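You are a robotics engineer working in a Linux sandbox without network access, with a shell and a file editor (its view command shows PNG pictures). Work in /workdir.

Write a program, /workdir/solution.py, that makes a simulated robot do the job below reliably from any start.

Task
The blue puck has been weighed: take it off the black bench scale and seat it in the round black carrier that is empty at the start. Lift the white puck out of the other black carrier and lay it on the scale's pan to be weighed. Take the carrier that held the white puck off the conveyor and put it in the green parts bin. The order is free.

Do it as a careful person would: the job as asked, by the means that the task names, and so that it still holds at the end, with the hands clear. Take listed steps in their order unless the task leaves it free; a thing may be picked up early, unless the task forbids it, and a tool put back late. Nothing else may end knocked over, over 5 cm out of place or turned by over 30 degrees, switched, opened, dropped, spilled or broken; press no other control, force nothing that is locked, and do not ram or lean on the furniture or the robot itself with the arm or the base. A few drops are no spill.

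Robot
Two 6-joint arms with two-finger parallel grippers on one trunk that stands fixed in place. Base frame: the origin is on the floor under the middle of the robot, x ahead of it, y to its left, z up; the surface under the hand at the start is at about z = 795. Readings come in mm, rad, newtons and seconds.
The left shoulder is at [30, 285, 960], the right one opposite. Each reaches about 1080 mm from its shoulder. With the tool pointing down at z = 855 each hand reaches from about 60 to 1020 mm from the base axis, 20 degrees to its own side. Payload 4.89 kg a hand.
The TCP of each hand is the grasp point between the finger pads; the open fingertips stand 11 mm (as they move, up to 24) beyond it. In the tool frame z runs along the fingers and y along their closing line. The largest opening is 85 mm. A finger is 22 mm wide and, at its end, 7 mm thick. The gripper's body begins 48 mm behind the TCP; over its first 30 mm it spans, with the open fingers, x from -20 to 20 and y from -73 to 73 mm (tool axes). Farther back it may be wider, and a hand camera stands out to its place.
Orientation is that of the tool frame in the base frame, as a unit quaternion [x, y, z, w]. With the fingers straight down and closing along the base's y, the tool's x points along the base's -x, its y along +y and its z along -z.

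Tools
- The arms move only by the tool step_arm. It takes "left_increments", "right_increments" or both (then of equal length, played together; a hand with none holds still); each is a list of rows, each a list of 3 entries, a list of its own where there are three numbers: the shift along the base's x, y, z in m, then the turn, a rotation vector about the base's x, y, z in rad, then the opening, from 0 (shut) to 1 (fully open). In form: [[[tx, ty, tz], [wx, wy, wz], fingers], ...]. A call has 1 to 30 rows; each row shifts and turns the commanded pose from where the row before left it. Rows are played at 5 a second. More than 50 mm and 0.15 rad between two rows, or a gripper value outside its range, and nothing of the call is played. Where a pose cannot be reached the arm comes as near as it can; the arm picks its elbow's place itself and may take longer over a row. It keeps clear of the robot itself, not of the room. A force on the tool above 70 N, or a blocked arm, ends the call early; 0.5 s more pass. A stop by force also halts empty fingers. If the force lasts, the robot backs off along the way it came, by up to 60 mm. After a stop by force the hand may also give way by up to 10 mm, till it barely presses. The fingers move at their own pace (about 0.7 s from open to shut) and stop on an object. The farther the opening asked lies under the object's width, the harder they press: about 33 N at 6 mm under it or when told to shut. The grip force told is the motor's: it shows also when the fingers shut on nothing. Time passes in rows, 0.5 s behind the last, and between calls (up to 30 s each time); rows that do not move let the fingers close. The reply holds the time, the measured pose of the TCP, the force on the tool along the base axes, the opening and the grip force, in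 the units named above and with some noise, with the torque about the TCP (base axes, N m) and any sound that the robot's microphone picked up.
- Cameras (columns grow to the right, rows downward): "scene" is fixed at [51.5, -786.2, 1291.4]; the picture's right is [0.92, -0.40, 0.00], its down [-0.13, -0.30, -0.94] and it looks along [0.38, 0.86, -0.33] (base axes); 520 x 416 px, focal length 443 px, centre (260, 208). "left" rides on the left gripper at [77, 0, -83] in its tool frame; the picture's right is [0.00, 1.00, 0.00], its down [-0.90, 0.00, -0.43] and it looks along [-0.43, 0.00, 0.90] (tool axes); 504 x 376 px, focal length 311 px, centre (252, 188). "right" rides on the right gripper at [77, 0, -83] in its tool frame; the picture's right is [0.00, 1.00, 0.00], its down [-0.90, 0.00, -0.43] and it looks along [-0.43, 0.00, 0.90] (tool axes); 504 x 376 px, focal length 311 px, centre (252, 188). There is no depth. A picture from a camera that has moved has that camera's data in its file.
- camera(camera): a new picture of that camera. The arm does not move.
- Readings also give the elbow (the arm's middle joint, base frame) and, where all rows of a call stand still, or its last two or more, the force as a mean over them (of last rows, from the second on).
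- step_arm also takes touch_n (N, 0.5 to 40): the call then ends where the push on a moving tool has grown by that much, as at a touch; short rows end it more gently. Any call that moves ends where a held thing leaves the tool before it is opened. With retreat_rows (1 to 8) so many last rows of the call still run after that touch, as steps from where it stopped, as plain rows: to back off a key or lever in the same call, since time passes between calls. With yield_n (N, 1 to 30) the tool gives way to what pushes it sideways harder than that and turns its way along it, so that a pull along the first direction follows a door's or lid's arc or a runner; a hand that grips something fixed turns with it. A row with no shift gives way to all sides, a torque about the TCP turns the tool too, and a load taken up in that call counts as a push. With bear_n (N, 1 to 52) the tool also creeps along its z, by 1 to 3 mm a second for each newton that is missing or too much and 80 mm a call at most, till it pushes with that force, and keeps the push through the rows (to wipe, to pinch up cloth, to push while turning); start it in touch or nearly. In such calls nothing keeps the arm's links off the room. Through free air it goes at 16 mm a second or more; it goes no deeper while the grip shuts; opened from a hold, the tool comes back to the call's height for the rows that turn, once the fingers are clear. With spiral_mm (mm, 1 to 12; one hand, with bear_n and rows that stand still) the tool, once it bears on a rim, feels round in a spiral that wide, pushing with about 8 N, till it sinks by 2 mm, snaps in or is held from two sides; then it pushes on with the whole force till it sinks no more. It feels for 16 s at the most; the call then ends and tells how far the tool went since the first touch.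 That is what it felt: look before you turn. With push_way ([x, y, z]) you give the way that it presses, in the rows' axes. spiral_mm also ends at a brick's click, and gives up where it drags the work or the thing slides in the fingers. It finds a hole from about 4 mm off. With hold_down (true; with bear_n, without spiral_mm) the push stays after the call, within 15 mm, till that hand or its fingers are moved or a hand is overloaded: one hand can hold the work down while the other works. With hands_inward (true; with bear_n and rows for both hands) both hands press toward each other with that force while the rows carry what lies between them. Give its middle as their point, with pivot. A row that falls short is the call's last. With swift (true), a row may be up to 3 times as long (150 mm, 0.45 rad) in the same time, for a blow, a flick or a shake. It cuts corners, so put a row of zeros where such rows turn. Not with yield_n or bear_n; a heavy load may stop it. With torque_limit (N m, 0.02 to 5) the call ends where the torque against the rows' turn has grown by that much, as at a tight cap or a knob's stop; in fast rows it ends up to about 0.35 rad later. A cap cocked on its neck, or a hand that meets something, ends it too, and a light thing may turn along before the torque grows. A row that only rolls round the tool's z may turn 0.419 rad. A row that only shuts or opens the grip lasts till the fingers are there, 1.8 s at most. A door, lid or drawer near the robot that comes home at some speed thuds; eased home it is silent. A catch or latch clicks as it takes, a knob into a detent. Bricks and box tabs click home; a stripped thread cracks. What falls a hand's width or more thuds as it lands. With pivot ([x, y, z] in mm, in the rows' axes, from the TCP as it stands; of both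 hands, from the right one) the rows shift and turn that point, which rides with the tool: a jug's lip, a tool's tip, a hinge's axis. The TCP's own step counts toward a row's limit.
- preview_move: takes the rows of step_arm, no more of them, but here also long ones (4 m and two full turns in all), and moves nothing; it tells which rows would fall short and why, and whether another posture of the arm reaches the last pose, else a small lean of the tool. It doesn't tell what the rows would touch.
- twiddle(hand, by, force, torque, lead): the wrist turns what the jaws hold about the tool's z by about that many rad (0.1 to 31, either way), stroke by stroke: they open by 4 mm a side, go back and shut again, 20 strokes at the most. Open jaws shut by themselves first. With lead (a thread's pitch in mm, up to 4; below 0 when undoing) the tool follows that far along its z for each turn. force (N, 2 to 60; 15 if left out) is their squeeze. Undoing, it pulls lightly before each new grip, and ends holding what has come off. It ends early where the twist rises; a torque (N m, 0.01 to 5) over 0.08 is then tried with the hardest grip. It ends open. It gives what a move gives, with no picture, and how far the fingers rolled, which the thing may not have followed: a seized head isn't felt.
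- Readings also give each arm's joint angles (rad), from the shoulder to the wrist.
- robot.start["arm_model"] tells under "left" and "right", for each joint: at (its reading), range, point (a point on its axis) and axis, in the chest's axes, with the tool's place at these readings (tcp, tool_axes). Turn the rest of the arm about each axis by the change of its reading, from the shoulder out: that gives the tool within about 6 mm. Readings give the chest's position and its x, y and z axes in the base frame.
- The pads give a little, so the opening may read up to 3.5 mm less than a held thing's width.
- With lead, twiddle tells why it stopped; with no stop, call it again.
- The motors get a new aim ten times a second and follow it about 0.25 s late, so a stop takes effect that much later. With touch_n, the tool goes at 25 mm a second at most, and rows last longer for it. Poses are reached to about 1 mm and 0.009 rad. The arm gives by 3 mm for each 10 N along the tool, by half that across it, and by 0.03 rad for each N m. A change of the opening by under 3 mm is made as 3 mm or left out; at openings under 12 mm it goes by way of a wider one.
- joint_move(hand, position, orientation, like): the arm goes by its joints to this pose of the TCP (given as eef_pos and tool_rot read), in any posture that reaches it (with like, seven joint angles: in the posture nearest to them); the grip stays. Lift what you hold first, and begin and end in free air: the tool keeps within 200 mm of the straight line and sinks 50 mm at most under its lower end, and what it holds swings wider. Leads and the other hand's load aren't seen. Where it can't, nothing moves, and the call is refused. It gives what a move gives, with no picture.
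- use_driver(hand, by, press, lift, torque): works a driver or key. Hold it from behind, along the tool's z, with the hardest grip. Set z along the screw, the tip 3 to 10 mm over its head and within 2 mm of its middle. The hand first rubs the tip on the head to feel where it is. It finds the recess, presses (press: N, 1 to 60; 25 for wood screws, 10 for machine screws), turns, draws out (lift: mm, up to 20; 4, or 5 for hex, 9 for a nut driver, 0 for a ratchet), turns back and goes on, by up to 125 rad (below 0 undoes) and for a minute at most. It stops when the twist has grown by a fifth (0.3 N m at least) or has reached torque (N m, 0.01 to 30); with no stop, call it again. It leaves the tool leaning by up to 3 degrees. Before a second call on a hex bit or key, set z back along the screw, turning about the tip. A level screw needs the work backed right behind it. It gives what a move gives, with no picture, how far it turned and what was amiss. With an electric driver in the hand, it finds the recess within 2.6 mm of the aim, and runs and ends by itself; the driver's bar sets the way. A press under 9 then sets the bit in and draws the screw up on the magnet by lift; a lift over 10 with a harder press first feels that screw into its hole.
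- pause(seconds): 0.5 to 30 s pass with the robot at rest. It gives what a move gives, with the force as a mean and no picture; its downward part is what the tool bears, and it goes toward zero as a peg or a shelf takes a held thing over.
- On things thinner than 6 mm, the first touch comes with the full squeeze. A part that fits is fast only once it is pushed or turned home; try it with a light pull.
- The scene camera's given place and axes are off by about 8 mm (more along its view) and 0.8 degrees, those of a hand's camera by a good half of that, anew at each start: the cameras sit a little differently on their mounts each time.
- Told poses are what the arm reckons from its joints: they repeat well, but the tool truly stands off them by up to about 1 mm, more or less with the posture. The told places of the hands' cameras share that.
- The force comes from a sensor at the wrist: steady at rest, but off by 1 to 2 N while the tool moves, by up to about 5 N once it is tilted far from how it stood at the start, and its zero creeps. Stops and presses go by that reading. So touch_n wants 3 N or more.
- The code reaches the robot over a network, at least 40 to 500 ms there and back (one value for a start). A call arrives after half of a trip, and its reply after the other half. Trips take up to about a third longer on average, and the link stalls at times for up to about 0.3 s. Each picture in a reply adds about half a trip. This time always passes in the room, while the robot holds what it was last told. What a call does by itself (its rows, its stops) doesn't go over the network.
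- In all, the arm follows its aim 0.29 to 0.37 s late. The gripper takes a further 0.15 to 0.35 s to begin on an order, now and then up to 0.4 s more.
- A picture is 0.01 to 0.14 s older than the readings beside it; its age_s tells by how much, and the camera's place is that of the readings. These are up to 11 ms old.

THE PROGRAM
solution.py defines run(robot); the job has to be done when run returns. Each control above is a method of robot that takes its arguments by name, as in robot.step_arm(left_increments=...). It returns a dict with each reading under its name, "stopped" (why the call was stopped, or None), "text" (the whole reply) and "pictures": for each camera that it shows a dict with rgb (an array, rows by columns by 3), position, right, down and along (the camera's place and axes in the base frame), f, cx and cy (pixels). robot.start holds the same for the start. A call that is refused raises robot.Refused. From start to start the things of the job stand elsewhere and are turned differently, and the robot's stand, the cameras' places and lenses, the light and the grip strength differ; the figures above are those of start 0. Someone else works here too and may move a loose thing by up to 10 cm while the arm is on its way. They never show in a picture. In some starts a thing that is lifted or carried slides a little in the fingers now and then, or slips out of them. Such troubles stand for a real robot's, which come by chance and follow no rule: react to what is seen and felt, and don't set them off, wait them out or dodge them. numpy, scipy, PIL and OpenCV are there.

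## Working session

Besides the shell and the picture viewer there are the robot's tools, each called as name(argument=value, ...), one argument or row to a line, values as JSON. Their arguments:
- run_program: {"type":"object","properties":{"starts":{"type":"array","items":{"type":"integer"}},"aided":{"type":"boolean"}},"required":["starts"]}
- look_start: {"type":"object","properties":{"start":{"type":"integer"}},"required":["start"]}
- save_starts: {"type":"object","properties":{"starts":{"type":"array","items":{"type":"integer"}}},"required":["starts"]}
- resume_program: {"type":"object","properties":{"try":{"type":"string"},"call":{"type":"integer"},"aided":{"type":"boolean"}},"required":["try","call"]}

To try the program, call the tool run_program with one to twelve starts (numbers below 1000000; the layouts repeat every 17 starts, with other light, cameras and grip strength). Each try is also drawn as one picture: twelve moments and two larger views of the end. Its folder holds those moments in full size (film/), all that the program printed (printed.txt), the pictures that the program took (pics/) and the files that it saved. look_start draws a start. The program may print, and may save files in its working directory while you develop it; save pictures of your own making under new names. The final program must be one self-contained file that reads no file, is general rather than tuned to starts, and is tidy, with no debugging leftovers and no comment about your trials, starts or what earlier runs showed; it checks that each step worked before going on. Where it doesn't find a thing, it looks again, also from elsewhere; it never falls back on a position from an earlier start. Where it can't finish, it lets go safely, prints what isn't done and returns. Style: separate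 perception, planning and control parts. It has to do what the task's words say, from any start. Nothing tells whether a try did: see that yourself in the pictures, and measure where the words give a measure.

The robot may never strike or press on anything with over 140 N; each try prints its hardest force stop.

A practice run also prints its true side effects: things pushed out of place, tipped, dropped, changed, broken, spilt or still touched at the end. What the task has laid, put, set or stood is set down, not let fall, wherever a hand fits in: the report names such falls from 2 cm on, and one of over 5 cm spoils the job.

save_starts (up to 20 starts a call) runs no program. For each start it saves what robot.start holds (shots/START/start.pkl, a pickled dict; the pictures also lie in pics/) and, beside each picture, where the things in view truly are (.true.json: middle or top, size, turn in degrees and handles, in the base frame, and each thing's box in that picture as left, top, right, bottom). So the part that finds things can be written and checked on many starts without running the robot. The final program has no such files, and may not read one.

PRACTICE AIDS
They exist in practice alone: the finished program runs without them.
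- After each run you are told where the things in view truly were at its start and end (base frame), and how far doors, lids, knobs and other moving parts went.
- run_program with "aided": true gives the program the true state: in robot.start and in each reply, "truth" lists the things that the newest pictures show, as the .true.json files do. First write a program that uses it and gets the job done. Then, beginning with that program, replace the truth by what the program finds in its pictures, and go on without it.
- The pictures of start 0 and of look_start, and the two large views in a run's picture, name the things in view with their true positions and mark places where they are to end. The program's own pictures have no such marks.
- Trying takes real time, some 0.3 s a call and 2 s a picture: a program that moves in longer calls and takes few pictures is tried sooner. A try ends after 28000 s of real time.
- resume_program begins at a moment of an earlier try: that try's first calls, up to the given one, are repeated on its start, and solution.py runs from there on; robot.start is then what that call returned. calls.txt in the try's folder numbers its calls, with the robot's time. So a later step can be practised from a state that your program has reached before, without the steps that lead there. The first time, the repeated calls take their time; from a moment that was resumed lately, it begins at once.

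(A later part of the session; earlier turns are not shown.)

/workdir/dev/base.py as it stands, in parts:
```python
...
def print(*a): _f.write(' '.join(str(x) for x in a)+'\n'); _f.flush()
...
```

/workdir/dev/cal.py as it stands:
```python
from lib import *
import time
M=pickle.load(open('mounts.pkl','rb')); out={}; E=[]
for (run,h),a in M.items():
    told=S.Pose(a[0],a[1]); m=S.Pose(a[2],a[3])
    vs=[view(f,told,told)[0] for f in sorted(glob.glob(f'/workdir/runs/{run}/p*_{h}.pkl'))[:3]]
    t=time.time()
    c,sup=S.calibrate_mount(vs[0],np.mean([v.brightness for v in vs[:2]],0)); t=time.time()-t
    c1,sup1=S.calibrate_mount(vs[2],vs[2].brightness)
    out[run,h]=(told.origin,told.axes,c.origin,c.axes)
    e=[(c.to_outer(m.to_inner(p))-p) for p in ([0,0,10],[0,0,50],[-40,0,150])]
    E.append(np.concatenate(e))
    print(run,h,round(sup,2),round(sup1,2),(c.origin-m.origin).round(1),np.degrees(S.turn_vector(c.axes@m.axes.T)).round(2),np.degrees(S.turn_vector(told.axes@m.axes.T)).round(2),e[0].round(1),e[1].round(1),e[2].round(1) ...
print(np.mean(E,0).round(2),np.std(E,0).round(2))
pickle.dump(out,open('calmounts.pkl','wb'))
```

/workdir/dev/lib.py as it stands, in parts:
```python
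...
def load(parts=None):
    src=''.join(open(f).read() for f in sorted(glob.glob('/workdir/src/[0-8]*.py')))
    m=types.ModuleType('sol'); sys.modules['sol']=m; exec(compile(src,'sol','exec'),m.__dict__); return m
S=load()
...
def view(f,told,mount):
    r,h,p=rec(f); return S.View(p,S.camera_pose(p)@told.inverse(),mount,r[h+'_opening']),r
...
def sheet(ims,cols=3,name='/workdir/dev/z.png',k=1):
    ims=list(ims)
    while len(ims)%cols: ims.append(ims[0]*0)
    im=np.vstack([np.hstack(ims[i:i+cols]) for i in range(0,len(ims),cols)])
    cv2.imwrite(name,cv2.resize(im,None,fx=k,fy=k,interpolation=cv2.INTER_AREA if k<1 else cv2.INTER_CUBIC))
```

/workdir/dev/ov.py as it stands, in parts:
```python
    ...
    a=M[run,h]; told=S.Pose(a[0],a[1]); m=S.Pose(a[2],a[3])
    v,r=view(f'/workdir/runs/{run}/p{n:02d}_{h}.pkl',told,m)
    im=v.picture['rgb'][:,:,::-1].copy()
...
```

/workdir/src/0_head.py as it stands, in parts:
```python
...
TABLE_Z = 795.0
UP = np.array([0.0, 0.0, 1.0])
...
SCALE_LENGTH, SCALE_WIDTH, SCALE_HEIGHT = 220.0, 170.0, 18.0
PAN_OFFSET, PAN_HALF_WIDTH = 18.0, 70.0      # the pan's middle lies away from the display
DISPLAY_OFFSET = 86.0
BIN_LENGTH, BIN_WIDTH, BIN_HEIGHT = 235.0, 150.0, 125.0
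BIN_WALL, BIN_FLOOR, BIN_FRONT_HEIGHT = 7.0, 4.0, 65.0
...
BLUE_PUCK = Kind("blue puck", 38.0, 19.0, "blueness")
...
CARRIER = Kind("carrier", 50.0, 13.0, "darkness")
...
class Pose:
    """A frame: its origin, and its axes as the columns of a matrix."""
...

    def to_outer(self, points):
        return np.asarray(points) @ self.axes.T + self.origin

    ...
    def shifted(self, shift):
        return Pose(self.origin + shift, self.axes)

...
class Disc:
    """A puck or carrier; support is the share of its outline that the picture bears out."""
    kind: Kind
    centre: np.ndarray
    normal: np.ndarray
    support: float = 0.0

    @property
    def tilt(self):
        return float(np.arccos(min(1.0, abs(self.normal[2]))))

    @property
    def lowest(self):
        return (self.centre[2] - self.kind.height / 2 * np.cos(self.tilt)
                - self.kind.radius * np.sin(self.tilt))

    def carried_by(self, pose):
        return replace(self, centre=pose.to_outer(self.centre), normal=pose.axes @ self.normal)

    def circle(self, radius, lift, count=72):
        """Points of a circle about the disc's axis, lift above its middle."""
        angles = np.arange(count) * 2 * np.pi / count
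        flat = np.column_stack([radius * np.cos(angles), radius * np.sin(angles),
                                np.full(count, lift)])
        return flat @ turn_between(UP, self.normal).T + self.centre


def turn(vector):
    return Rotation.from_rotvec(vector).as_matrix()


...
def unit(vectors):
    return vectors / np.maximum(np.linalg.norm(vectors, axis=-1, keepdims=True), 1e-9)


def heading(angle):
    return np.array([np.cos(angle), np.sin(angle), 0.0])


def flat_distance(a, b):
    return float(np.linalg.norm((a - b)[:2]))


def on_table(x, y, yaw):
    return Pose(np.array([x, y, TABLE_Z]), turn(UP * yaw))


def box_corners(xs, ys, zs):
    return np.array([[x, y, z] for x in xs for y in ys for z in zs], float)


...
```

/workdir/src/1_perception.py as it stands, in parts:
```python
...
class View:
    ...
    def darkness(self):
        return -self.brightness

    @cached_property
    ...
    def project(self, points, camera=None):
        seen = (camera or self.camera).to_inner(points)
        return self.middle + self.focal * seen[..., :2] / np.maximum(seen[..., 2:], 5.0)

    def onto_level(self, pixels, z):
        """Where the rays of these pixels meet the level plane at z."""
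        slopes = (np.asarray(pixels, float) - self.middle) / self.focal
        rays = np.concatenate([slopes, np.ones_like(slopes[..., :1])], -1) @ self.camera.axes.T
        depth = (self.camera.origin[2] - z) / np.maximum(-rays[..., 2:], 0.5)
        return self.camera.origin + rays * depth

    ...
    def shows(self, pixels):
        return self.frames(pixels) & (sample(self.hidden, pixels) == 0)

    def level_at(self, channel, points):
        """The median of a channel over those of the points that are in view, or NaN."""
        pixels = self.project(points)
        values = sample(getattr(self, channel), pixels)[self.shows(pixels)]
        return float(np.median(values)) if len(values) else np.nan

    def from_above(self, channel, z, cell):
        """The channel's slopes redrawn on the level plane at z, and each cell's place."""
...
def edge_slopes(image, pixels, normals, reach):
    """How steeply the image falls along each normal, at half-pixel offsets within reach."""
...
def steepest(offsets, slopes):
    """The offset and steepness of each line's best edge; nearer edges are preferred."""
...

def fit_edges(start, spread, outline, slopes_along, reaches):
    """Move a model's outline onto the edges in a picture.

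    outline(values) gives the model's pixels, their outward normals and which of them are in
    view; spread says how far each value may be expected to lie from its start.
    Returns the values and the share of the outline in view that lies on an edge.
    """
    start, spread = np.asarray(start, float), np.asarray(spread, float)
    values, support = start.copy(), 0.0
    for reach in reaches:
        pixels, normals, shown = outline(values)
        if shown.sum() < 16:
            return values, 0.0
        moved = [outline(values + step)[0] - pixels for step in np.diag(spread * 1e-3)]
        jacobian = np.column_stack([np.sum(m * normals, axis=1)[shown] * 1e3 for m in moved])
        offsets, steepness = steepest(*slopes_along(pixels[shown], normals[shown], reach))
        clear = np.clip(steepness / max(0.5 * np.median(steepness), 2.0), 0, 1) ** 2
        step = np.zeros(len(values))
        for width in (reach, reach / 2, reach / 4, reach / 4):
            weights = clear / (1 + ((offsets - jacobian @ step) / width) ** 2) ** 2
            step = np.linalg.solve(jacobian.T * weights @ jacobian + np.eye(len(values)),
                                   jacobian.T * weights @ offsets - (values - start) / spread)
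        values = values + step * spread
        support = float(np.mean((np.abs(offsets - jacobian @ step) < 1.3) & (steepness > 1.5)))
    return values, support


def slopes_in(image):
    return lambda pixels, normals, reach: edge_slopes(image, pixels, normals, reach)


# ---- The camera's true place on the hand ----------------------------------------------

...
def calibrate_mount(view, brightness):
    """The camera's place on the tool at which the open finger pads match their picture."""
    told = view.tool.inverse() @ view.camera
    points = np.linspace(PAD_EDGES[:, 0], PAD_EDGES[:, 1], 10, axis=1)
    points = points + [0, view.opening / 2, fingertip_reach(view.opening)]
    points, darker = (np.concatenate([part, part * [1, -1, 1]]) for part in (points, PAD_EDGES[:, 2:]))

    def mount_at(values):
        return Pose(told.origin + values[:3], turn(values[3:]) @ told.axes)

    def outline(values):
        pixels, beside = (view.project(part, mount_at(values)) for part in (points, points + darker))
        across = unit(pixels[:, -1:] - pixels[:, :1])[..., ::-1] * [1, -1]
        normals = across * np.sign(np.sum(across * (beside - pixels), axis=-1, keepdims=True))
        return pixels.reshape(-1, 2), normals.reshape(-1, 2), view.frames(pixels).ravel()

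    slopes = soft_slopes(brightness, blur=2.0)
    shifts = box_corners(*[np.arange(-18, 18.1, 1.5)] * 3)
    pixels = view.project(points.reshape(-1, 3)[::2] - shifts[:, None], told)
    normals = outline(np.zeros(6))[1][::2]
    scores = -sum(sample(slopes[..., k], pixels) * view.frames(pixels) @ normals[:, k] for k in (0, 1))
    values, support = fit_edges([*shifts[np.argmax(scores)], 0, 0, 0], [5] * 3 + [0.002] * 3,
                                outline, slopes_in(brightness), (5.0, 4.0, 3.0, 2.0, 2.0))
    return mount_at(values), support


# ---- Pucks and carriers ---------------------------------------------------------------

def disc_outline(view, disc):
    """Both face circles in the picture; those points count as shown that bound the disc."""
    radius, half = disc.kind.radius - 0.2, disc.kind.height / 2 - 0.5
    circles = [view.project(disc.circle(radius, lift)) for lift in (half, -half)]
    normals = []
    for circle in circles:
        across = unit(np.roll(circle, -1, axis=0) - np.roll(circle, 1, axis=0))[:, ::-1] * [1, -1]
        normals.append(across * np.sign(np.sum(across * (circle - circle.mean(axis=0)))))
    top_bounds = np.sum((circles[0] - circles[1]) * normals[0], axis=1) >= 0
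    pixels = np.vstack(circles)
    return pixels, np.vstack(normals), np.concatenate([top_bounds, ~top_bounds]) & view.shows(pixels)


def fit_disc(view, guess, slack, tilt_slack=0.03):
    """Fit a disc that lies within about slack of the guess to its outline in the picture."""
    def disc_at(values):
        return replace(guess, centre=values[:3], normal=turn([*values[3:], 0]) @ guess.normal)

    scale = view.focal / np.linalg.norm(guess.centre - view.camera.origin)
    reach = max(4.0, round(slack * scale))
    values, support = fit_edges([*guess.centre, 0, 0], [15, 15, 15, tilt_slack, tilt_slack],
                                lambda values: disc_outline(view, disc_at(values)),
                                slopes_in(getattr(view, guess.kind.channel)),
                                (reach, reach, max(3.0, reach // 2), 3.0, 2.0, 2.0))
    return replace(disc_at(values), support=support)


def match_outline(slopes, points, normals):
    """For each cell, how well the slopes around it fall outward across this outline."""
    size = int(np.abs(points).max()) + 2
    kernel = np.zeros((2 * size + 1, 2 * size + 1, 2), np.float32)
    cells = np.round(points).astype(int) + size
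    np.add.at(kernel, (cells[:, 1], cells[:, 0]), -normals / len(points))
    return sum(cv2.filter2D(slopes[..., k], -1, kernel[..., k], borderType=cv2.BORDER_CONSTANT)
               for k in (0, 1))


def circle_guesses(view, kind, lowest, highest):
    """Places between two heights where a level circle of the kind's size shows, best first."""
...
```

View /workdir/dev/z.png

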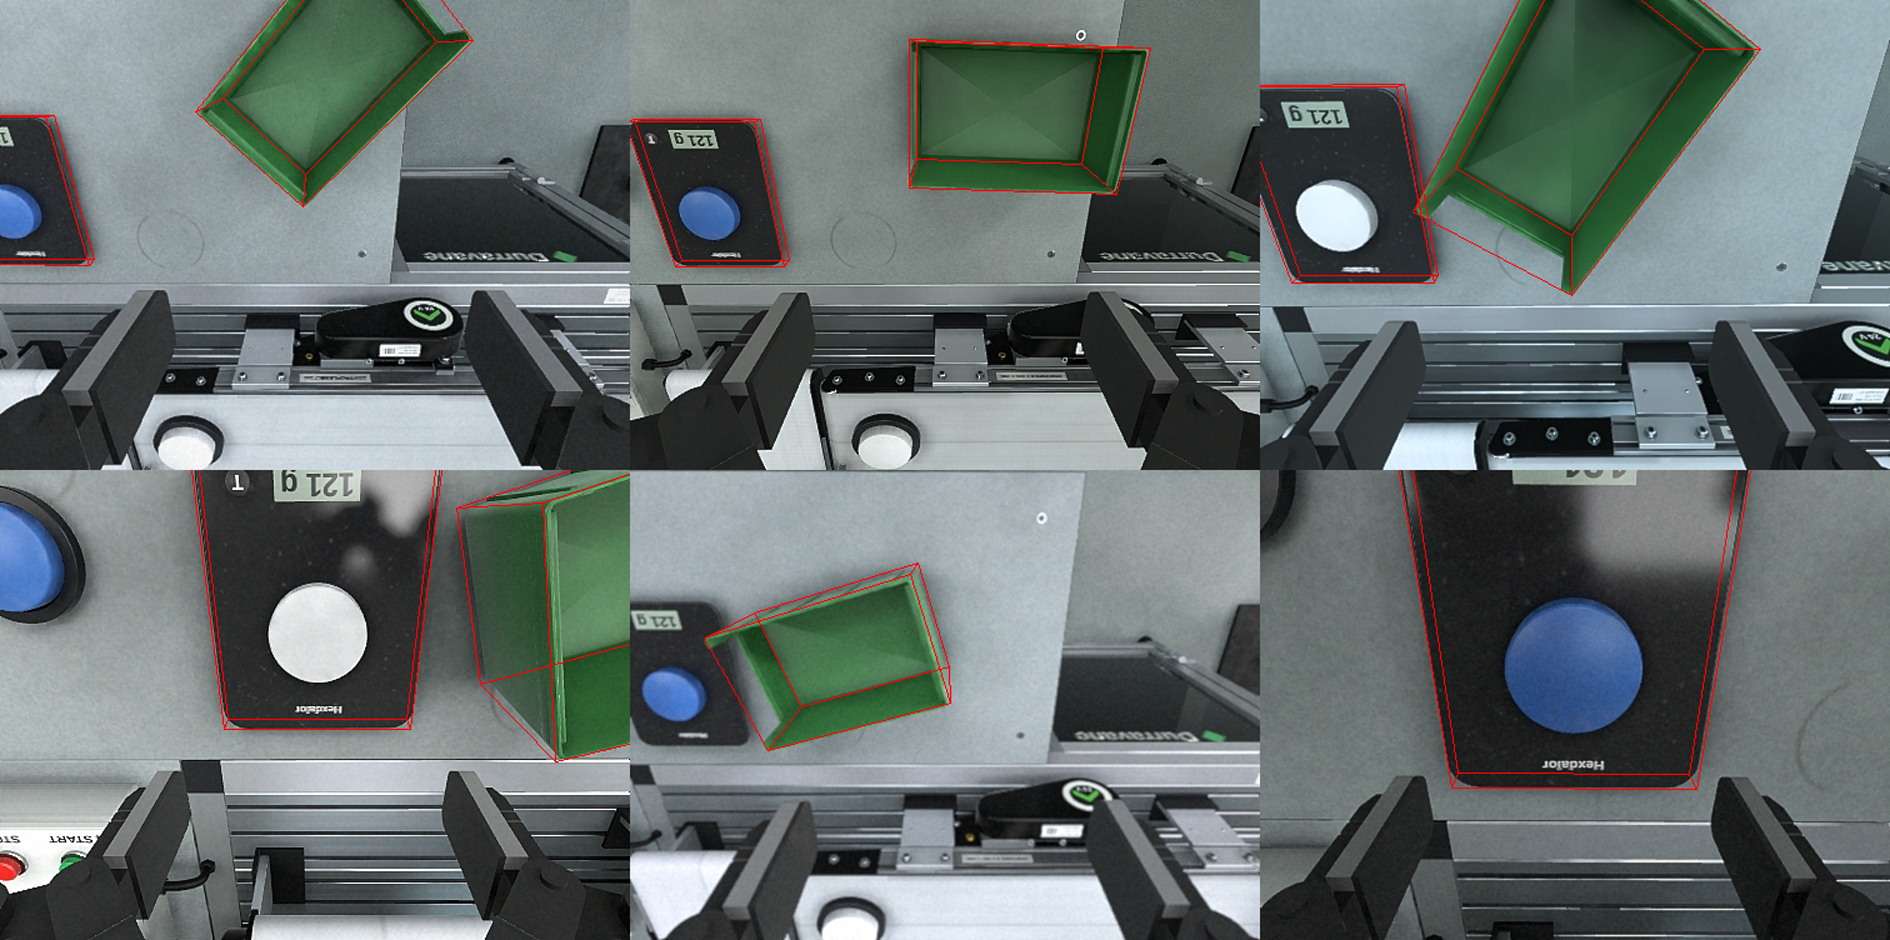

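```bash
cd /workdir
python3 - <<'EOF'
p='src/1_perception.py'
s=open(p).read()
s=s.replace('''        return -self.brightness
''','''        return -self.rgb[..., 1]
''')
a=s.index('# ---- Pucks and carriers')
s=s[:a]
a=s.index('def slopes_in(image)')
b=s.index("# ---- The camera's true place")
s=s[:a]+'''def prism_outline(view, top, bottom):
    """Both face loops of a flat body in the picture; shown are the points that bound it."""
    loops = [view.project(top), view.project(bottom)]
    normals = []
    for loop in loops:
        across = unit(np.roll(loop, -1, axis=0) - np.roll(loop, 1, axis=0))[:, ::-1] * [1, -1]
        normals.append(across * np.sign(np.sum(across * (loop - loop.mean(axis=0)))))
    top_bounds = np.sum((loops[0] - loops[1]) * normals[0], axis=1) >= 0
    pixels = np.vstack(loops)
    return pixels, np.vstack(normals), np.concatenate([top_bounds, ~top_bounds]) & view.shows(pixels)


def match_outline(slopes, points, normals):
    """For each cell, how well the slopes around it fall outward across this outline."""
    size = int(np.abs(points).max()) + 2
    kernel = np.zeros((2 * size + 1, 2 * size + 1, 2), np.float32)
    cells = np.round(points).astype(int) + size
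    np.add.at(kernel, (cells[:, 1], cells[:, 0]), -normals / len(points))
    return sum(cv2.filter2D(slopes[..., k], -1, kernel[..., k], borderType=cv2.BORDER_CONSTANT)
               for k in (0, 1))


'''+s[b:]
s=s.replace('def fit_edges(start, spread, outline, slopes_along, reaches):\n    """Move a model\'s outline onto the edges in a picture.','def fit_edges(image, outline, start, spread, reach):\n    """Move a model\'s outline, by up to about reach pixels, onto the edges in an image.')
s=s.replace('''    values, support = start.copy(), 0.0
    for reach in reaches:
''','''    values, first = start.copy(), max(4.0, round(reach))
    for reach in (first, first, max(3.0, first // 2), 3.0, 2.0, 2.0):
''')
s=s.replace('steepest(*slopes_along(pixels[shown], normals[shown], reach))','steepest(*edge_slopes(image, pixels[shown], normals[shown], reach))')
s=s.replace('''        support = float(np.mean((np.abs(offsets - jacobian @ step) < 1.3) & (steepness > 1.5)))
    return values, support
''','''    pixels, normals = pixels[shown], normals[shown]
    along = edge_slopes(image, pixels, normals[:, ::-1] * [1, -1], 0.0)[1][:, 1]
    on_edge = np.abs(offsets - jacobian @ step) < 1.0
    return values, float(np.mean(on_edge & (steepness > 1.5) & (np.abs(along) < 0.3 * steepness)))
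''')
s=s.replace('''    values, support = fit_edges([*shifts[np.argmax(scores)], 0, 0, 0], [5] * 3 + [0.002] * 3,
                                outline, slopes_in(brightness), (5.0, 4.0, 3.0, 2.0, 2.0))
''','''    values, support = fit_edges(brightness, outline, [*shifts[np.argmax(scores)], 0, 0, 0],
                                [5, 5, 5, 0.002, 0.002, 0.002], reach=5)
''')
s=s.replace('''    def onto_level(self''','''    def pixels_per_mm(self, point):
        return self.focal / np.linalg.norm(point - self.camera.origin)

    def onto_level(self''')
s+='''# ---- Pucks and carriers ---------------------------------------------------------------

def disc_outline(view, disc):
    radius, half = disc.kind.radius - 0.2, disc.kind.height / 2 - 0.5
    return prism_outline(view, disc.circle(radius, half), disc.circle(radius, disc.sunk - half))


def fit_disc(view, guess, slack, tilt_slack=0.003, height_slack=15.0):
    """Fit a disc that lies within about slack of the guess to its outline in the picture."""
    def disc_at(values):
        return replace(guess, centre=values[:3], normal=turn([*values[3:], 0]) @ guess.normal)

    values, support = fit_edges(getattr(view, guess.kind.channel),
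                                lambda values: disc_outline(view, disc_at(values)),
                                [*guess.centre, 0, 0], [15, 15, height_slack, tilt_slack, tilt_slack],
                                slack * view.pixels_per_mm(guess.centre))
    return replace(disc_at(values), support=support)


def circle_guesses(view, kind, lowest, highest):
    """Places between two heights where a level circle of the kind's size shows, best first."""
    normals = np.array([heading(a)[:2] for a in np.linspace(0, 2 * np.pi, 200, endpoint=False)])
    cell, found = kind.radius / 12, []
    camera_z = view.camera.origin[2]
    z = lowest + kind.height / 2
    while z < min(highest + kind.height, camera_z - 70):
        slopes, places = view.from_above(kind.channel, z, cell)
        score = match_outline(slopes, normals * kind.radius / cell, normals)
        peaks = (score >= cv2.dilate(score, np.ones((9, 9), np.uint8))) & (score > 0.27)
        found += zip(score[peaks], places[peaks])
        z += 0.05 * (camera_z - z)
    guesses = []
    for _, place in sorted(found, key=lambda item: -item[0]):
        ray = unit(place - view.camera.origin)
        if all(np.linalg.norm(np.cross(other - view.camera.origin, ray)) > 12 for other in guesses):
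            guesses.append(place)
    return guesses[:8]


def looks_like(view, disc):
    """Whether the disc's top has the colour of its kind."""
    radius, half = disc.kind.radius, disc.kind.height / 2
    if disc.kind is CARRIER:
        rim = disc.circle(radius - 4, half)
        around = view.level_at("darkness", disc.circle(radius + 12, -half))
        return view.level_at("darkness", rim) > 0.8 * around and view.level_at("greenness", rim) < 0.15
    face = np.vstack([disc.circle(radius * share, half) for share in (0.2, 0.5, 0.8)])
    brightness = view.level_at("brightness", face)
    blue = view.level_at("blueness", face) / (brightness + 10)
    if disc.kind is BLUE_PUCK:
        return blue > 0.4
    dimmest = np.nanmin([brightness] + [view.level_at("brightness", part) for part in np.split(face, 36)])
    return abs(blue) < 0.15 and brightness > np.median(view.brightness) and dimmest > 0.6 * brightness


def find_discs(view, kind, lowest, highest):
    """All discs of a kind that lie between two heights in the picture, the surest first."""
    discs = []
    for place in circle_guesses(view, kind, lowest, highest):
        disc = fit_disc(view, Disc(kind, place, UP), slack=7)
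        if disc.support < 0.9:
            leaning = fit_disc(view, disc, slack=7, tilt_slack=0.3)
            disc = leaning if leaning.support > disc.support + 0.15 else disc
        share_shown = disc_outline(view, disc)[2].sum() / 72
        margin = 6 + 0.04 * (view.camera.origin[2] - disc.centre[2])
        if (disc.support > 0.5 and disc.support * share_shown > 0.4 and looks_like(view, disc)
                and lowest - margin < disc.lowest < highest + margin):
            discs.append(disc)
    discs.sort(key=lambda disc: -disc.support)
    return [disc for i, disc in enumerate(discs)
            if all(flat_distance(disc.centre, other.centre) > kind.radius for other in discs[:i])]


# ---- The scale ------------------------------------------------------------------------

def scale_rim():
    """Points and outward normals of the straight parts of the scale's rim, in its own frame."""
    half = np.array([SCALE_LENGTH / 2, SCALE_WIDTH / 2, 0])
    points, normals = [], []
    for side in range(4):
        outward, along = heading(side * np.pi / 2), heading((side + 1) * np.pi / 2)
        points += [(outward + share * along) * half for share in np.linspace(-0.8, 0.8, 30)]
        normals += [outward] * 30
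    return np.array(points), np.array(normals)


def fit_scale(view, guess, slack):
    """The scale's frame near a guess (x points away from the display), or None."""
    rim = scale_rim()[0]

    def outline(values):
        frame = on_table(*values)
        return prism_outline(view, frame.to_outer(rim + UP * (SCALE_HEIGHT - 1)), frame.to_outer(rim))

    values, support = fit_edges(view.darkness, outline, [*guess.origin[:2], guess.yaw], [8, 8, 0.05],
                                slack * view.pixels_per_mm(guess.origin))
    return on_table(*values) if support > 0.55 else None


def find_scale(view):
    """The scale's frame: a dark rectangle with a pale display near one end. Or None."""
    cell = 5.0
    slopes, places = view.from_above("darkness", TABLE_Z + SCALE_HEIGHT / 2, cell)
    rim, normals = scale_rim()
    matches = []
    for yaw in np.radians(np.arange(0, 180, 3)):
        axes = turn(UP * yaw)[:2]
        score = match_outline(slopes, rim @ axes.T / cell, normals @ axes.T)
        matches.append((score.max(), *places.reshape(-1, 3)[np.argmax(score)][:2], yaw))
    score, x, y, yaw = max(matches)
    patch = box_corners(np.linspace(-10, 10, 5) - DISPLAY_OFFSET, np.linspace(-26, 26, 9), [SCALE_HEIGHT])
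    ends = [on_table(x, y, yaw), on_table(x, y, yaw + np.pi)]
    paleness = [view.level_at("brightness", frame.to_outer(patch)) for frame in ends]
    if score < 0.45 or not max(paleness) > 1.2 * min(paleness) or np.isnan(paleness).any():
        return None
    return fit_scale(view, ends[int(np.argmax(paleness))], slack=8)


# ---- The bin --------------------------------------------------------------------------

def bin_slabs():
    """The bin's floor and walls as x, y and z ranges in its own frame; x points to the low wall."""
    x, y, top = BIN_LENGTH / 2, BIN_WIDTH / 2, BIN_HEIGHT
    return [((-x, x), (-y, y), (0, BIN_FLOOR)),
            ((-x, x), (-y, BIN_WALL - y), (0, top)), ((-x, x), (y - BIN_WALL, y), (0, top)),
            ((-x, BIN_WALL - x), (-y, y), (0, top)), ((x - BIN_WALL, x), (-y, y), (0, BIN_FRONT_HEIGHT))]


def find_bin(view):
    """The frame in which the bin best covers the picture's large green patch, or None."""
    contours = cv2.findContours((view.greenness > 0.14).astype(np.uint8), cv2.RETR_EXTERNAL,
                                cv2.CHAIN_APPROX_NONE)[0]
    patch = max(contours, key=cv2.contourArea, default=None)
    if patch is None or cv2.contourArea(patch) < 4000:
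        return None
    seen = view.hidden == 0
    green = cv2.drawContours(np.zeros_like(view.hidden), [patch], -1, 1, -1).astype(bool) & seen
    corners = np.array([box_corners(*slab) for slab in bin_slabs()])

    def mismatch(values):
        drawn = np.zeros_like(view.hidden)
        for slab in view.project(on_table(*values).to_outer(corners)):
            cv2.fillConvexPoly(drawn, cv2.convexHull((slab * 8).astype(np.int32)), 1, shift=3)
        return np.count_nonzero((drawn.view(bool) & seen) ^ green) / green.sum()

    def settle(start, rounds):
        simplex = np.vstack([start, start + np.diag([15, 15, 0.12])])
        return minimize(mismatch, start, method="Nelder-Mead",
                        options={"initial_simplex": simplex, "maxfev": rounds})

    x, y, _ = view.onto_level(patch[:, 0], TABLE_Z + 0.8 * BIN_HEIGHT).mean(axis=0)
    rough = sorted((settle(np.array([x, y, yaw]), 40) for yaw in np.arange(12) * np.pi / 6),
                   key=lambda fit: fit.fun)
    best = min((settle(fit.x, 100) for fit in rough[:3]), key=lambda fit: fit.fun)
    return on_table(*best.x) if best.fun < 0.2 else None

'''
open(p,'w').write(s)
p='src/0_head.py'
s=open(p).read()
s=s.replace('''    def to_outer(self, points):''','''    @property
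    def yaw(self):
        return float(np.arctan2(self.axes[1, 0], self.axes[0, 0]))

    def to_outer(self, points):''')
s=s.replace('''    """A puck or carrier; support is the share of its outline that the picture bears out."""''','''    """A puck or carrier.

    support is the share of its outline that a picture bore out; sunk is the depth of its foot
    that a recess hides.
    """''')
s=s.replace('''    support: float = 0.0
''','''    support: float = 0.0
    sunk: float = 0.0
''')
open(p,'w').write(s)
EOF
cd dev && python3 cal.py | tail -3 && cat > bs.py <<'EOF'
from lib import *
import time
from multiprocessing import Pool
cv2.setNumThreads(1)
M=pickle.load(open('calmounts.pkl','rb'))
def one(a):
    run,h,f=a; a=M[run,h]; told=S.Pose(a[0],a[1]); m=S.Pose(a[2],a[3])
    v,r=view(f,told,m); T={t['name']:t for t in r['truth']}
    o=f[14:-4]; t=time.time()
    if h=='left':
        b=S.find_bin(v)
        if b is None: o+=' bin none'
        elif 'parts bin' in T: t_=T['parts bin']; o+=f" bin {(b.origin-t_['centre'])[:2].round(1)} {(np.degrees(b.yaw)-t_['yaw']+90+180)%360-180:.1f}"
    o+=f' {time.time()-t:.1f}s'; t=time.time()
    s=S.find_scale(v)
    if s is None: o+=' scale none'
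    elif 'bench scale' in T: t_=T['bench scale']; o+=f" scale {(s.origin-t_['centre'])[:2].round(1)} {np.degrees(s.yaw):.1f}"
    else: o+=' scale FALSE?'+str(s.origin.round())
    return o+f' {time.time()-t:.1f}s'
jobs=[(run,h,f) for (run,h) in M for f in sorted(glob.glob(f'/workdir/runs/{run}/p*_{h}.pkl')) if int(f.split('/p')[-1][:2]) in (0,1,16,24)]
print('\n'.join(Pool(2).map(one,jobs)))
EOF
python3 bs.py
```

```text
005_start9 left 0.93 0.85 [-0.2 -1.5 -0.4] [-0.44  0.25 -0.25] [-0.4   0.27 -0.34] [ 0.3 -0.4 -0. ] [ 0.5 -0.1 -0. ] [0.9 0.8 0.1] [ 0.5 -0.1 -0. ] 0.25
005_start9 right 0.96 0.93 [-0.1 -0.2  0.6] [0.03 0.12 0.  ] [ 0.06  0.1  -0.01] [ 0.1 -0.2  0.7] [ 0.2 -0.2  0.7] [ 0.4 -0.3  0.8] [ 0.2 -0.3  0.7] 0.26
[-0.08 -0.09  0.05 -0.11 -0.08  0.05 -0.19 -0.07  0.01] [0.38 0.23 0.39 0.44 0.24 0.39 0.74 0.64 0.38]
004_start0/p00_left 0.2s scale none 0.7s
004_start0/p16_left bin none 0.0s scale none 0.3s
004_start0/p24_left bin [-0.3  0.2] 0.1 0.1s scale [1.3 0.9] -1.9 0.3s
004_start0/p01_right 0.0s scale [42.1  0.2] -179.9 0.5s
004_start1/p00_left bin [ 1.4 -2.9] -0.7 0.3s scale none 0.6s
004_start1/p16_left bin [ 0.2 -1. ] -0.5 0.2s scale none 0.3s
004_start1/p24_left bin [ 0.2 -1.1] -0.1 0.3s scale FALSE?[523. 368. 795.] 0.3s
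004_start1/p01_right 0.0s scale none 0.6s
004_start2/p00_left bin [1.8 0.5] 0.3 0.3s scale none 0.8s
004_start2/p16_left bin [-0.   0.5] 0.5 0.3s scale none 0.4s
004_start2/p24_left bin [-0.1  0.1] 0.4 0.4s scale none 0.4s
004_start2/p01_right 0.0s scale [2.3 1.1] 0.4 0.6s
005_start10/p00_left bin [-0.4  0.8] 0.7 0.2s scale none 0.6s
005_start10/p16_left bin [-0.3  0.8] 0.5 0.2s scale none 0.3s
005_start10/p24_left bin [-0.6  0.9] 0.7 0.2s scale none 0.3s
005_start10/p01_right 0.0s scale [ 1.1 -3.1] -0.2 0.5s
005_start3/p00_left 0.2s scale none 0.5s
005_start3/p16_left bin [0.8 0.1] 0.3 0.2s scale none 0.3s
005_start3/p24_left bin [ 0. -0.] 0.5 0.4s scale none 0.3s
005_start3/p01_right 0.0s scale FALSE?[526. -85. 795.] 0.4s
005_start4/p00_left bin [-0.9  4.3] 0.6 0.3s scale none 0.5s
005_start4/p16_left bin [-2.   0.8] 0.2 0.3s scale FALSE?[825. 449. 795.] 0.3s
005_start4/p24_left bin [-1.8  0.6] 0.3 0.2s scale FALSE?[825. 448. 795.] 0.3s
005_start4/p01_right 0.0s scale none 0.4s
005_start5/p00_left bin [5.3 2.4] 1.4 0.2s scale [6.1 3.5] -0.3 0.5s
005_start5/p16_left bin [0.6 0.8] -0.2 0.2s scale none 0.3s
005_start5/p24_left bin [-0.   0.3] 0.1 0.2s scale none 0.3s
005_start5/p01_right 0.0s scale none 0.6s
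005_start6/p00_left bin [ 5.3 -1.6] -0.1 0.3s scale none 0.6s
005_start6/p16_left bin [ 1.  -0.1] 0.1 0.3s scale [2.7 1.9] 0.2 0.4s
005_start6/p24_left bin [1.  0.1] 0.5 0.2s scale [1.6 2.2] -0.2 0.3s
005_start6/p01_right 0.0s scale none 0.5s
005_start7/p00_left bin [-0.2 -0.9] -0.3 0.3s scale [ 0.9 -1.3] -0.1 0.6s
005_start7/p16_left bin [0.2 0.4] -0.2 0.2s scale none 0.3s
005_start7/p24_left bin [-0.8 -0.4] -0.2 0.2s scale none 0.3s
005_start7/p01_right 0.0s scale FALSE?[521. -32. 795.] 0.4s
005_start8/p00_left bin [ 5.2 -4.4] -0.6 0.3s scale none 0.5s
005_start8/p16_left bin [ 1.8 -1.4] -0.6 0.3s scale [ 1.9 -1.7] -0.1 0.3s
005_start8/p24_left bin [ 1.9 -1.4] -0.3 0.3s scale none 0.3s
005_start8/p01_right 0.0s scale none 0.4s
005_start9/p00_left bin [-2.5  1.7] -0.3 0.2s scale none 0.5s
005_start9/p16_left bin [-2.3  1.8] -0.2 0.2s scale none 0.3s
005_start9/p24_left bin [-1.7  1.2] 0.2 0.3s scale none 0.3s
005_start9/p01_right 0.0s scale [ 1.2 -0.8] 0.0 0.4s
```

```bash
cd /workdir/dev && cat > sc.py <<'EOF'
from lib import *
M=pickle.load(open('calmounts.pkl','rb'))
ims=[]
for (run,h),a in M.items():
    if h!='right': continue
    told=S.Pose(a[0],a[1]); m=S.Pose(a[2],a[3])
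    v,r=view(f'/workdir/runs/{run}/p01_right.pkl',told,m)
    T=[t for n in range(1,5) for t in pickle.load(open(f'/workdir/runs/{run}/p0{n}_right.pkl','rb'))['truth'] if t['name']=='bench scale'][0]
    cell=5.; slopes,places=v.from_above('darkness',804,cell); rim,normals=S.scale_rim()
    sc=S.match_outline(slopes,rim[:,:2]/cell,normals[:,:2]); near=np.linalg.norm(places[...,:2]-T['centre'][:2],axis=-1)<12
    f=S.on_table(*T['centre'][:2],0)
    patch=S.box_corners(np.linspace(-10,10,5)-S.DISPLAY_OFFSET,np.linspace(-26,26,9),[18])
    def outline(values):
        frame=S.on_table(*values); return S.prism_outline(v,frame.to_outer(rim+S.UP*17),frame.to_outer(rim))
    print(run,sc[near].max().round(2),sc[~near].max().round(2),places.reshape(-1,3)[sc.argmax()].round(),v.level_at('brightness',f.to_outer(patch)),v.level_at('brightness',f.to_outer(patch*[-1,1,1])),S.fit_edges(v.darkness,outline,[*T['centre'][:2],0],[8,8,.05],6))
    im=v.picture['rgb'][:,:,::-1].copy(); px,n,sh=outline([*T['centre'][:2],0])
    for q in np.vstack([px[sh],v.project(f.to_outer(patch))]): im[int(round(q[1])),int(round(q[0]))]=(0,0,255)
    c=v.project(f.origin).astype(int); ims.append(cv2.resize(im[c[1]-85:c[1]+75,c[0]-80:c[0]+80],None,fx=2.5,fy=2.5,interpolation=0))
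sheet(ims,4)
EOF
python3 sc.py
```

```text
004_start0 0.67 0.78 [ 515. -133.  804.] 103.20557403564453 21.361345291137695 (array([ 4.74654960e+02, -1.34837328e+02,  1.28098138e-03]), 0.9333333333333333)
004_start1 0.92 0.8 [520. -37. 804.] 172.5642852783203 50.41631317138672 (array([ 5.22316439e+02, -3.41575196e+01, -9.34169782e-04]), 0.48333333333333334)
004_start2 0.94 0.88 [ 524. -133.  804.] 214.15341186523438 64.60008239746094 (array([ 5.22308009e+02, -1.33907959e+02,  7.66550333e-03]), 0.7166666666666667)
005_start10 0.92 0.81 [ 520. -138.  804.] 165.11251831054688 41.90083312988281 (array([ 5.21065001e+02, -1.38076267e+02, -3.52343378e-03]), 0.7083333333333334)
005_start3 0.92 0.81 [525. -86. 804.] 189.82794189453125 51.78931427001953 (array([ 5.26475010e+02, -8.52255388e+01, -9.69462484e-03]), 0.6)
005_start4 0.91 0.73 [523. -34. 804.] 168.244140625 44.66278076171875 (array([ 5.22433762e+02, -3.80490309e+01, -2.84348247e-03]), 0.475)
005_start5 0.91 0.88 [572. -89. 804.] 170.0068359375 57.765846252441406 (array([ 5.73613372e+02, -8.84963555e+01, -8.87107533e-03]), 0.48717948717948717)
005_start6 0.9 0.76 [575. -85. 804.] 122.6253662109375 36.56410598754883 (array([ 5.75794235e+02, -8.46679456e+01,  5.99478370e-04]), 0.6166666666666667)
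005_start7 0.9 0.79 [521. -30. 804.] 143.36138916015625 39.86043930053711 (array([ 5.21362647e+02, -3.24624957e+01,  4.96820895e-03]), 0.625)
005_start8 0.92 0.8 [521. -84. 804.] 151.07997131347656 47.86415100097656 (array([ 5.20328795e+02, -8.57006507e+01, -5.93499667e-04]), 0.48333333333333334)
005_start9 0.91 0.79 [ 522. -137.  804.] 131.99435424804688 35.13655090332031 (array([ 5.21156551e+02, -1.35684381e+02, -4.22821351e-05]), 0.7166666666666667)
```

View /workdir/dev/z.png

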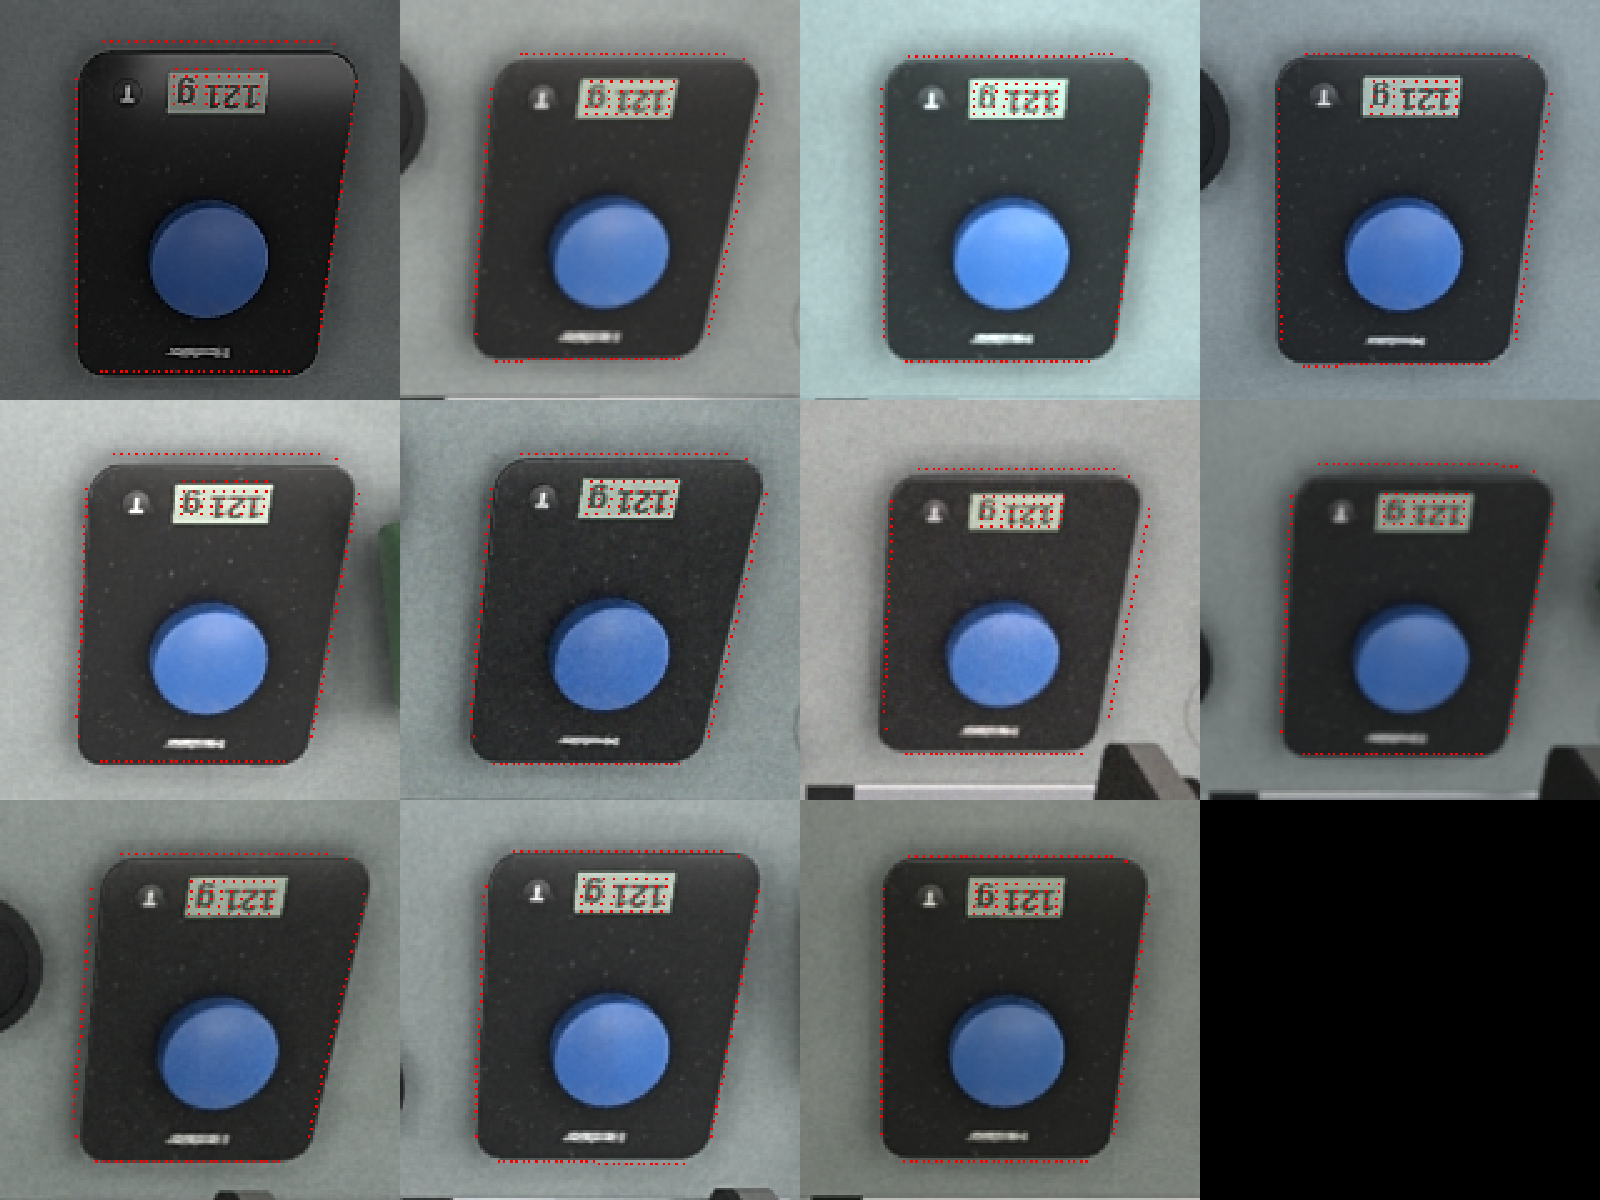

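```bash
cd /workdir/dev && cat > sc2.py <<'EOF'
from lib import *
M=pickle.load(open('mounts.pkl','rb'))
res={}
for (run,h),a in M.items():
    told=S.Pose(a[0],a[1]); m=S.Pose(a[2],a[3])
    for n in ((1,3) if h=='right' else (15,)):
        v,r=view(f'/workdir/runs/{run}/p{n:02d}_{h}.pkl',told,m)
        T=[t for t in r['truth'] if t['name']=='bench scale']
        if not T: continue
        f=S.on_table(*T[0]['centre'][:2],0)
        for nm,p,q,d in [('near',(-110,-60,17),(-110,60,17),(-1,0,0)),('far',(110,-60,17),(110,60,17),(1,0,0)),('l',(-80,85,17),(80,85,17),(0,1,0)),('r',(-80,-85,17),(80,-85,17),(0,-1,0)),('dn',(-99,-25,18),(-99,25,18),(1,0,0)),('df',(-73,-25,18),(-73,25,18),(-1,0,0)),('dl',(-95,31,18),(-77,31,18),(0,-1,0)),('dr',(-95,-31,18),(-77,-31,18),(0,1,0))]:
            P=f.to_outer(np.linspace(p,q,15)); px=v.project(P); dd=v.project(P+d)-px; t=S.unit(px[-1]-px[0]); nn=np.array([t[1],-t[0]]); k=dd@nn; nn*=np.sign(k[0]); k=abs(k); ok=v.shows(px)
            if ok.sum()<8: continue
            o,st=S.steepest(*S.edge_slopes(v.darkness,px[ok],np.tile(nn,(ok.sum(),1)),6)); res.setdefault((nm,n),[]).append(np.median(o/k[ok]))
for k in sorted(res): print(k,np.median(res[k]).round(1),np.round(res[k],1))
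EOF
python3 sc2.py
```

```text
('df', 1) 0.6 [1.3 0.5 0.6 0.1]
('df', 3) 0.9 [0.9 0.6 0.9 1.1 0.7 0.9 0.6 0.8 1.1 0.9]
('df', 15) 1.1 [1.  1.1 1.  1.3 1.2 0.7 1.2 1.1 0.9 1.1 1.2]
('dl', 1) 0.7 [0.9 0.7 0.6 0.5]
('dl', 15) 1.1 [0.  1.2 1.1 1.1 0.9 1.1 1.1 0.8 1.2]
('dn', 1) 0.7 [0.8 0.5 1.2 0.6]
('dr', 1) 0.5 [0.7 0.1 0.6 0.4]
('dr', 15) 0.5 [1.3 0.1 0.5 0.7 0.5 0.7 0.4 0.1]
('far', 1) -1.0 [-0.7 -1.3 -1.  -0.9]
('far', 3) -0.0 [ 0.   0.2 -0.1 -0.1  0.1  0.1 -0.2 -0.2  0.5 -0.2 -0. ]
('far', 15) -0.9 [-1.1 -0.9 -0.8 -0.5 -0.5 -0.6 -0.7 -1.  -1.  -1.2 -1.2]
('l', 1) -1.0 [-1.  -1.5 -0.9 -1. ]
('l', 3) -0.7 [-0.7 -0.2 -0.8 -0.3 -0.7 -0.4 -0.7 -1.   0.1 -0.8 -0.7]
('l', 15) -0.8 [-0.3 -1.  -0.9 -0.5 -0.5 -1.  -0.8 -0.8 -0.7 -0.9 -1. ]
('near', 1) 0.8 [0.8 0.3 1.  0.7]
('r', 1) 0.0 [ 0.2  0.   0.  -0.2]
('r', 3) -0.2 [ 0.1 -0.7 -0.  -0.4 -0.1 -0.2 -0.3 -0.2 -0.3 -0.3 -0. ]
('r', 15) -0.3 [-1.1 -0.2 -0.4 -0.2 -0.3 -0.3 -0.2 -0.4 -0.1 -0.6 -0.1]
```

```bash
cd /workdir && python3 - <<'EOF'
p='src/1_perception.py'
s=open(p).read()
a=s.index('# ---- The scale ---'); b=s.index('# ---- The bin ---')
s=s[:a]+'''# ---- The scale ------------------------------------------------------------------------

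def rectangle(length, width, count):
    """Points along a rectangle's sides, short of its corners, and their outward normals."""
    outward = np.repeat([heading(side * np.pi / 2) for side in range(4)], count, axis=0)
    along = np.cross(UP, outward) * np.tile(np.linspace(-0.8, 0.8, count), 4)[:, None]
    return (outward + along) * [length / 2, width / 2, 0], outward


def find_scale(view):
    """The frame of a dark slab with a pale display near its -x end, or None."""
    rim, rim_normals = rectangle(SCALE_LENGTH - 1.5, SCALE_WIDTH - 1, 24)
    display, display_normals = rectangle(*DISPLAY_SIZE, 12)
    display = display - [DISPLAY_OFFSET, 0, 0]
    cell, matches = 5.0, []
    slopes, places = view.from_above("darkness", TABLE_Z + SCALE_HEIGHT, cell)
    for yaw in np.radians(np.arange(0, 360, 4)):
        axes = turn(UP * yaw)[:2]
        score = match_outline(slopes, np.vstack([rim, display]) @ axes.T / cell,
                              np.vstack([rim_normals, -display_normals]) @ axes.T)
        matches.append((score.max(), *places.reshape(-1, 3)[np.argmax(score)][:2], yaw))

    def outline(values):
        top = on_table(*values).shifted(UP * SCALE_HEIGHT)
        body = prism_outline(view, top.to_outer(rim - UP), top.to_outer(rim - 11 * UP))
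        pixels, normals, shown = prism_outline(view, *[top.to_outer(display)] * 2)
        return [np.concatenate(pair) for pair in zip(body, (pixels, -normals, shown))]

    score, *start = max(matches)
    values, support = fit_edges(view.darkness, outline, start, [8, 8, 0.05],
                                8 * view.pixels_per_mm(on_table(*start).origin))
    top = on_table(*values).shifted(UP * SCALE_HEIGHT)
    pale = view.level_at("brightness", top.to_outer(0.8 * display - [0.2 * DISPLAY_OFFSET, 0, 0]))
    dark = view.level_at("brightness", top.to_outer(0.8 * rim))
    return on_table(*values) if score > 0.5 and support > 0.5 and pale > 1.6 * dark else None


'''+s[b:]
open(p,'w').write(s)
p='src/0_head.py'
s=open(p).read()
s=s.replace('DISPLAY_OFFSET = 86.0\n','DISPLAY_OFFSET, DISPLAY_SIZE = 86.0, (24.5, 60.5)\n')
open(p,'w').write(s)
EOF
cd dev; sed -i 's/in (0,1,16,24)/in (0,1,15,16,24)/; s/    if h==.left.:/    if 0:/' bs.py; python3 bs.py | awk '{printf "%s | ", $0; if (NR%2==0) print ""}'
```

```text
004_start0/p00_left 0.0s scale none 0.7s | 004_start0/p15_left 0.0s scale none 0.3s | 
004_start0/p16_left 0.0s scale none 0.4s | 004_start0/p24_left 0.0s scale none 0.4s | 
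004_start0/p01_right 0.0s scale [4.  0.2] -0.1 0.6s | 004_start1/p00_left 0.0s scale FALSE?[520. -38. 795.] 0.6s | 
004_start1/p15_left 0.0s scale [ 0.3 -1.3] -0.1 0.3s | 004_start1/p16_left 0.0s scale none 0.5s | 
004_start1/p24_left 0.0s scale none 0.4s | 004_start1/p01_right 0.0s scale FALSE?[520. -37. 795.] 0.7s | 
004_start2/p00_left 0.0s scale none 0.6s | 004_start2/p15_left 0.0s scale [0.1 0.2] -0.0 0.3s | 
004_start2/p16_left 0.0s scale none 0.3s | 004_start2/p24_left 0.0s scale none 0.3s | 
004_start2/p01_right 0.0s scale [-0.2  1.2] 0.1 0.5s | 005_start10/p00_left 0.0s scale none 0.5s | 
005_start10/p15_left 0.0s scale none 0.3s | 005_start10/p16_left 0.0s scale none 0.3s | 
005_start10/p24_left 0.0s scale none 0.3s | 005_start10/p01_right 0.0s scale [-0.7 -2.9] -0.4 0.4s | 
005_start3/p00_left 0.0s scale [2.6 2.2] 0.6 0.6s | 005_start3/p15_left 0.0s scale [0.6 0.3] 0.3 0.3s | 
005_start3/p16_left 0.0s scale none 0.4s | 005_start3/p24_left 0.0s scale none 0.4s | 
005_start3/p01_right 0.0s scale FALSE?[524. -86. 795.] 0.6s | 005_start4/p00_left 0.0s scale FALSE?[516. -33. 795.] 0.6s | 
005_start4/p15_left 0.0s scale none 0.3s | 005_start4/p16_left 0.0s scale none 0.4s | 
005_start4/p24_left 0.0s scale none 0.3s | 005_start4/p01_right 0.0s scale FALSE?[521. -37. 795.] 0.5s | 
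005_start5/p00_left 0.0s scale [2.6 2. ] 0.6 0.5s | 005_start5/p15_left 0.0s scale [ 0.2 -0.4] 0.3 0.2s | 
005_start5/p16_left 0.0s scale none 0.3s | 005_start5/p24_left 0.0s scale none 0.3s | 
005_start5/p01_right 0.0s scale FALSE?[570. -90. 795.] 0.5s | 005_start6/p00_left 0.0s scale [2.2 2.6] 0.6 0.6s | 
005_start6/p15_left 0.0s scale none 0.3s | 005_start6/p16_left 0.0s scale [1.6 1.1] 0.4 0.4s | 
005_start6/p24_left 0.0s scale [1.4 1.4] 0.7 0.4s | 005_start6/p01_right 0.0s scale FALSE?[573. -85. 795.] 0.5s | 
005_start7/p00_left 0.0s scale [-0.8 -1.9] -0.0 0.6s | 005_start7/p15_left 0.0s scale none 0.3s | 
005_start7/p16_left 0.0s scale none 0.3s | 005_start7/p24_left 0.0s scale none 0.3s | 
005_start7/p01_right 0.0s scale FALSE?[519. -32. 795.] 0.5s | 005_start8/p00_left 0.0s scale FALSE?[523. -79. 795.] 0.5s | 
005_start8/p15_left 0.0s scale [ 1.5 -0.6] -0.2 0.3s | 005_start8/p16_left 0.0s scale [ 1.4 -2.2] -0.2 0.3s | 
005_start8/p24_left 0.0s scale none 0.3s | 005_start8/p01_right 0.0s scale FALSE?[518. -85. 795.] 0.6s | 
005_start9/p00_left 0.0s scale none 0.7s | 005_start9/p15_left 0.0s scale none 0.3s | 
005_start9/p16_left 0.0s scale none 0.4s | 005_start9/p24_left 0.0s scale none 0.4s | 
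005_start9/p01_right 0.0s scale [-1.1 -0.9] -0.1 0.5s | 
```

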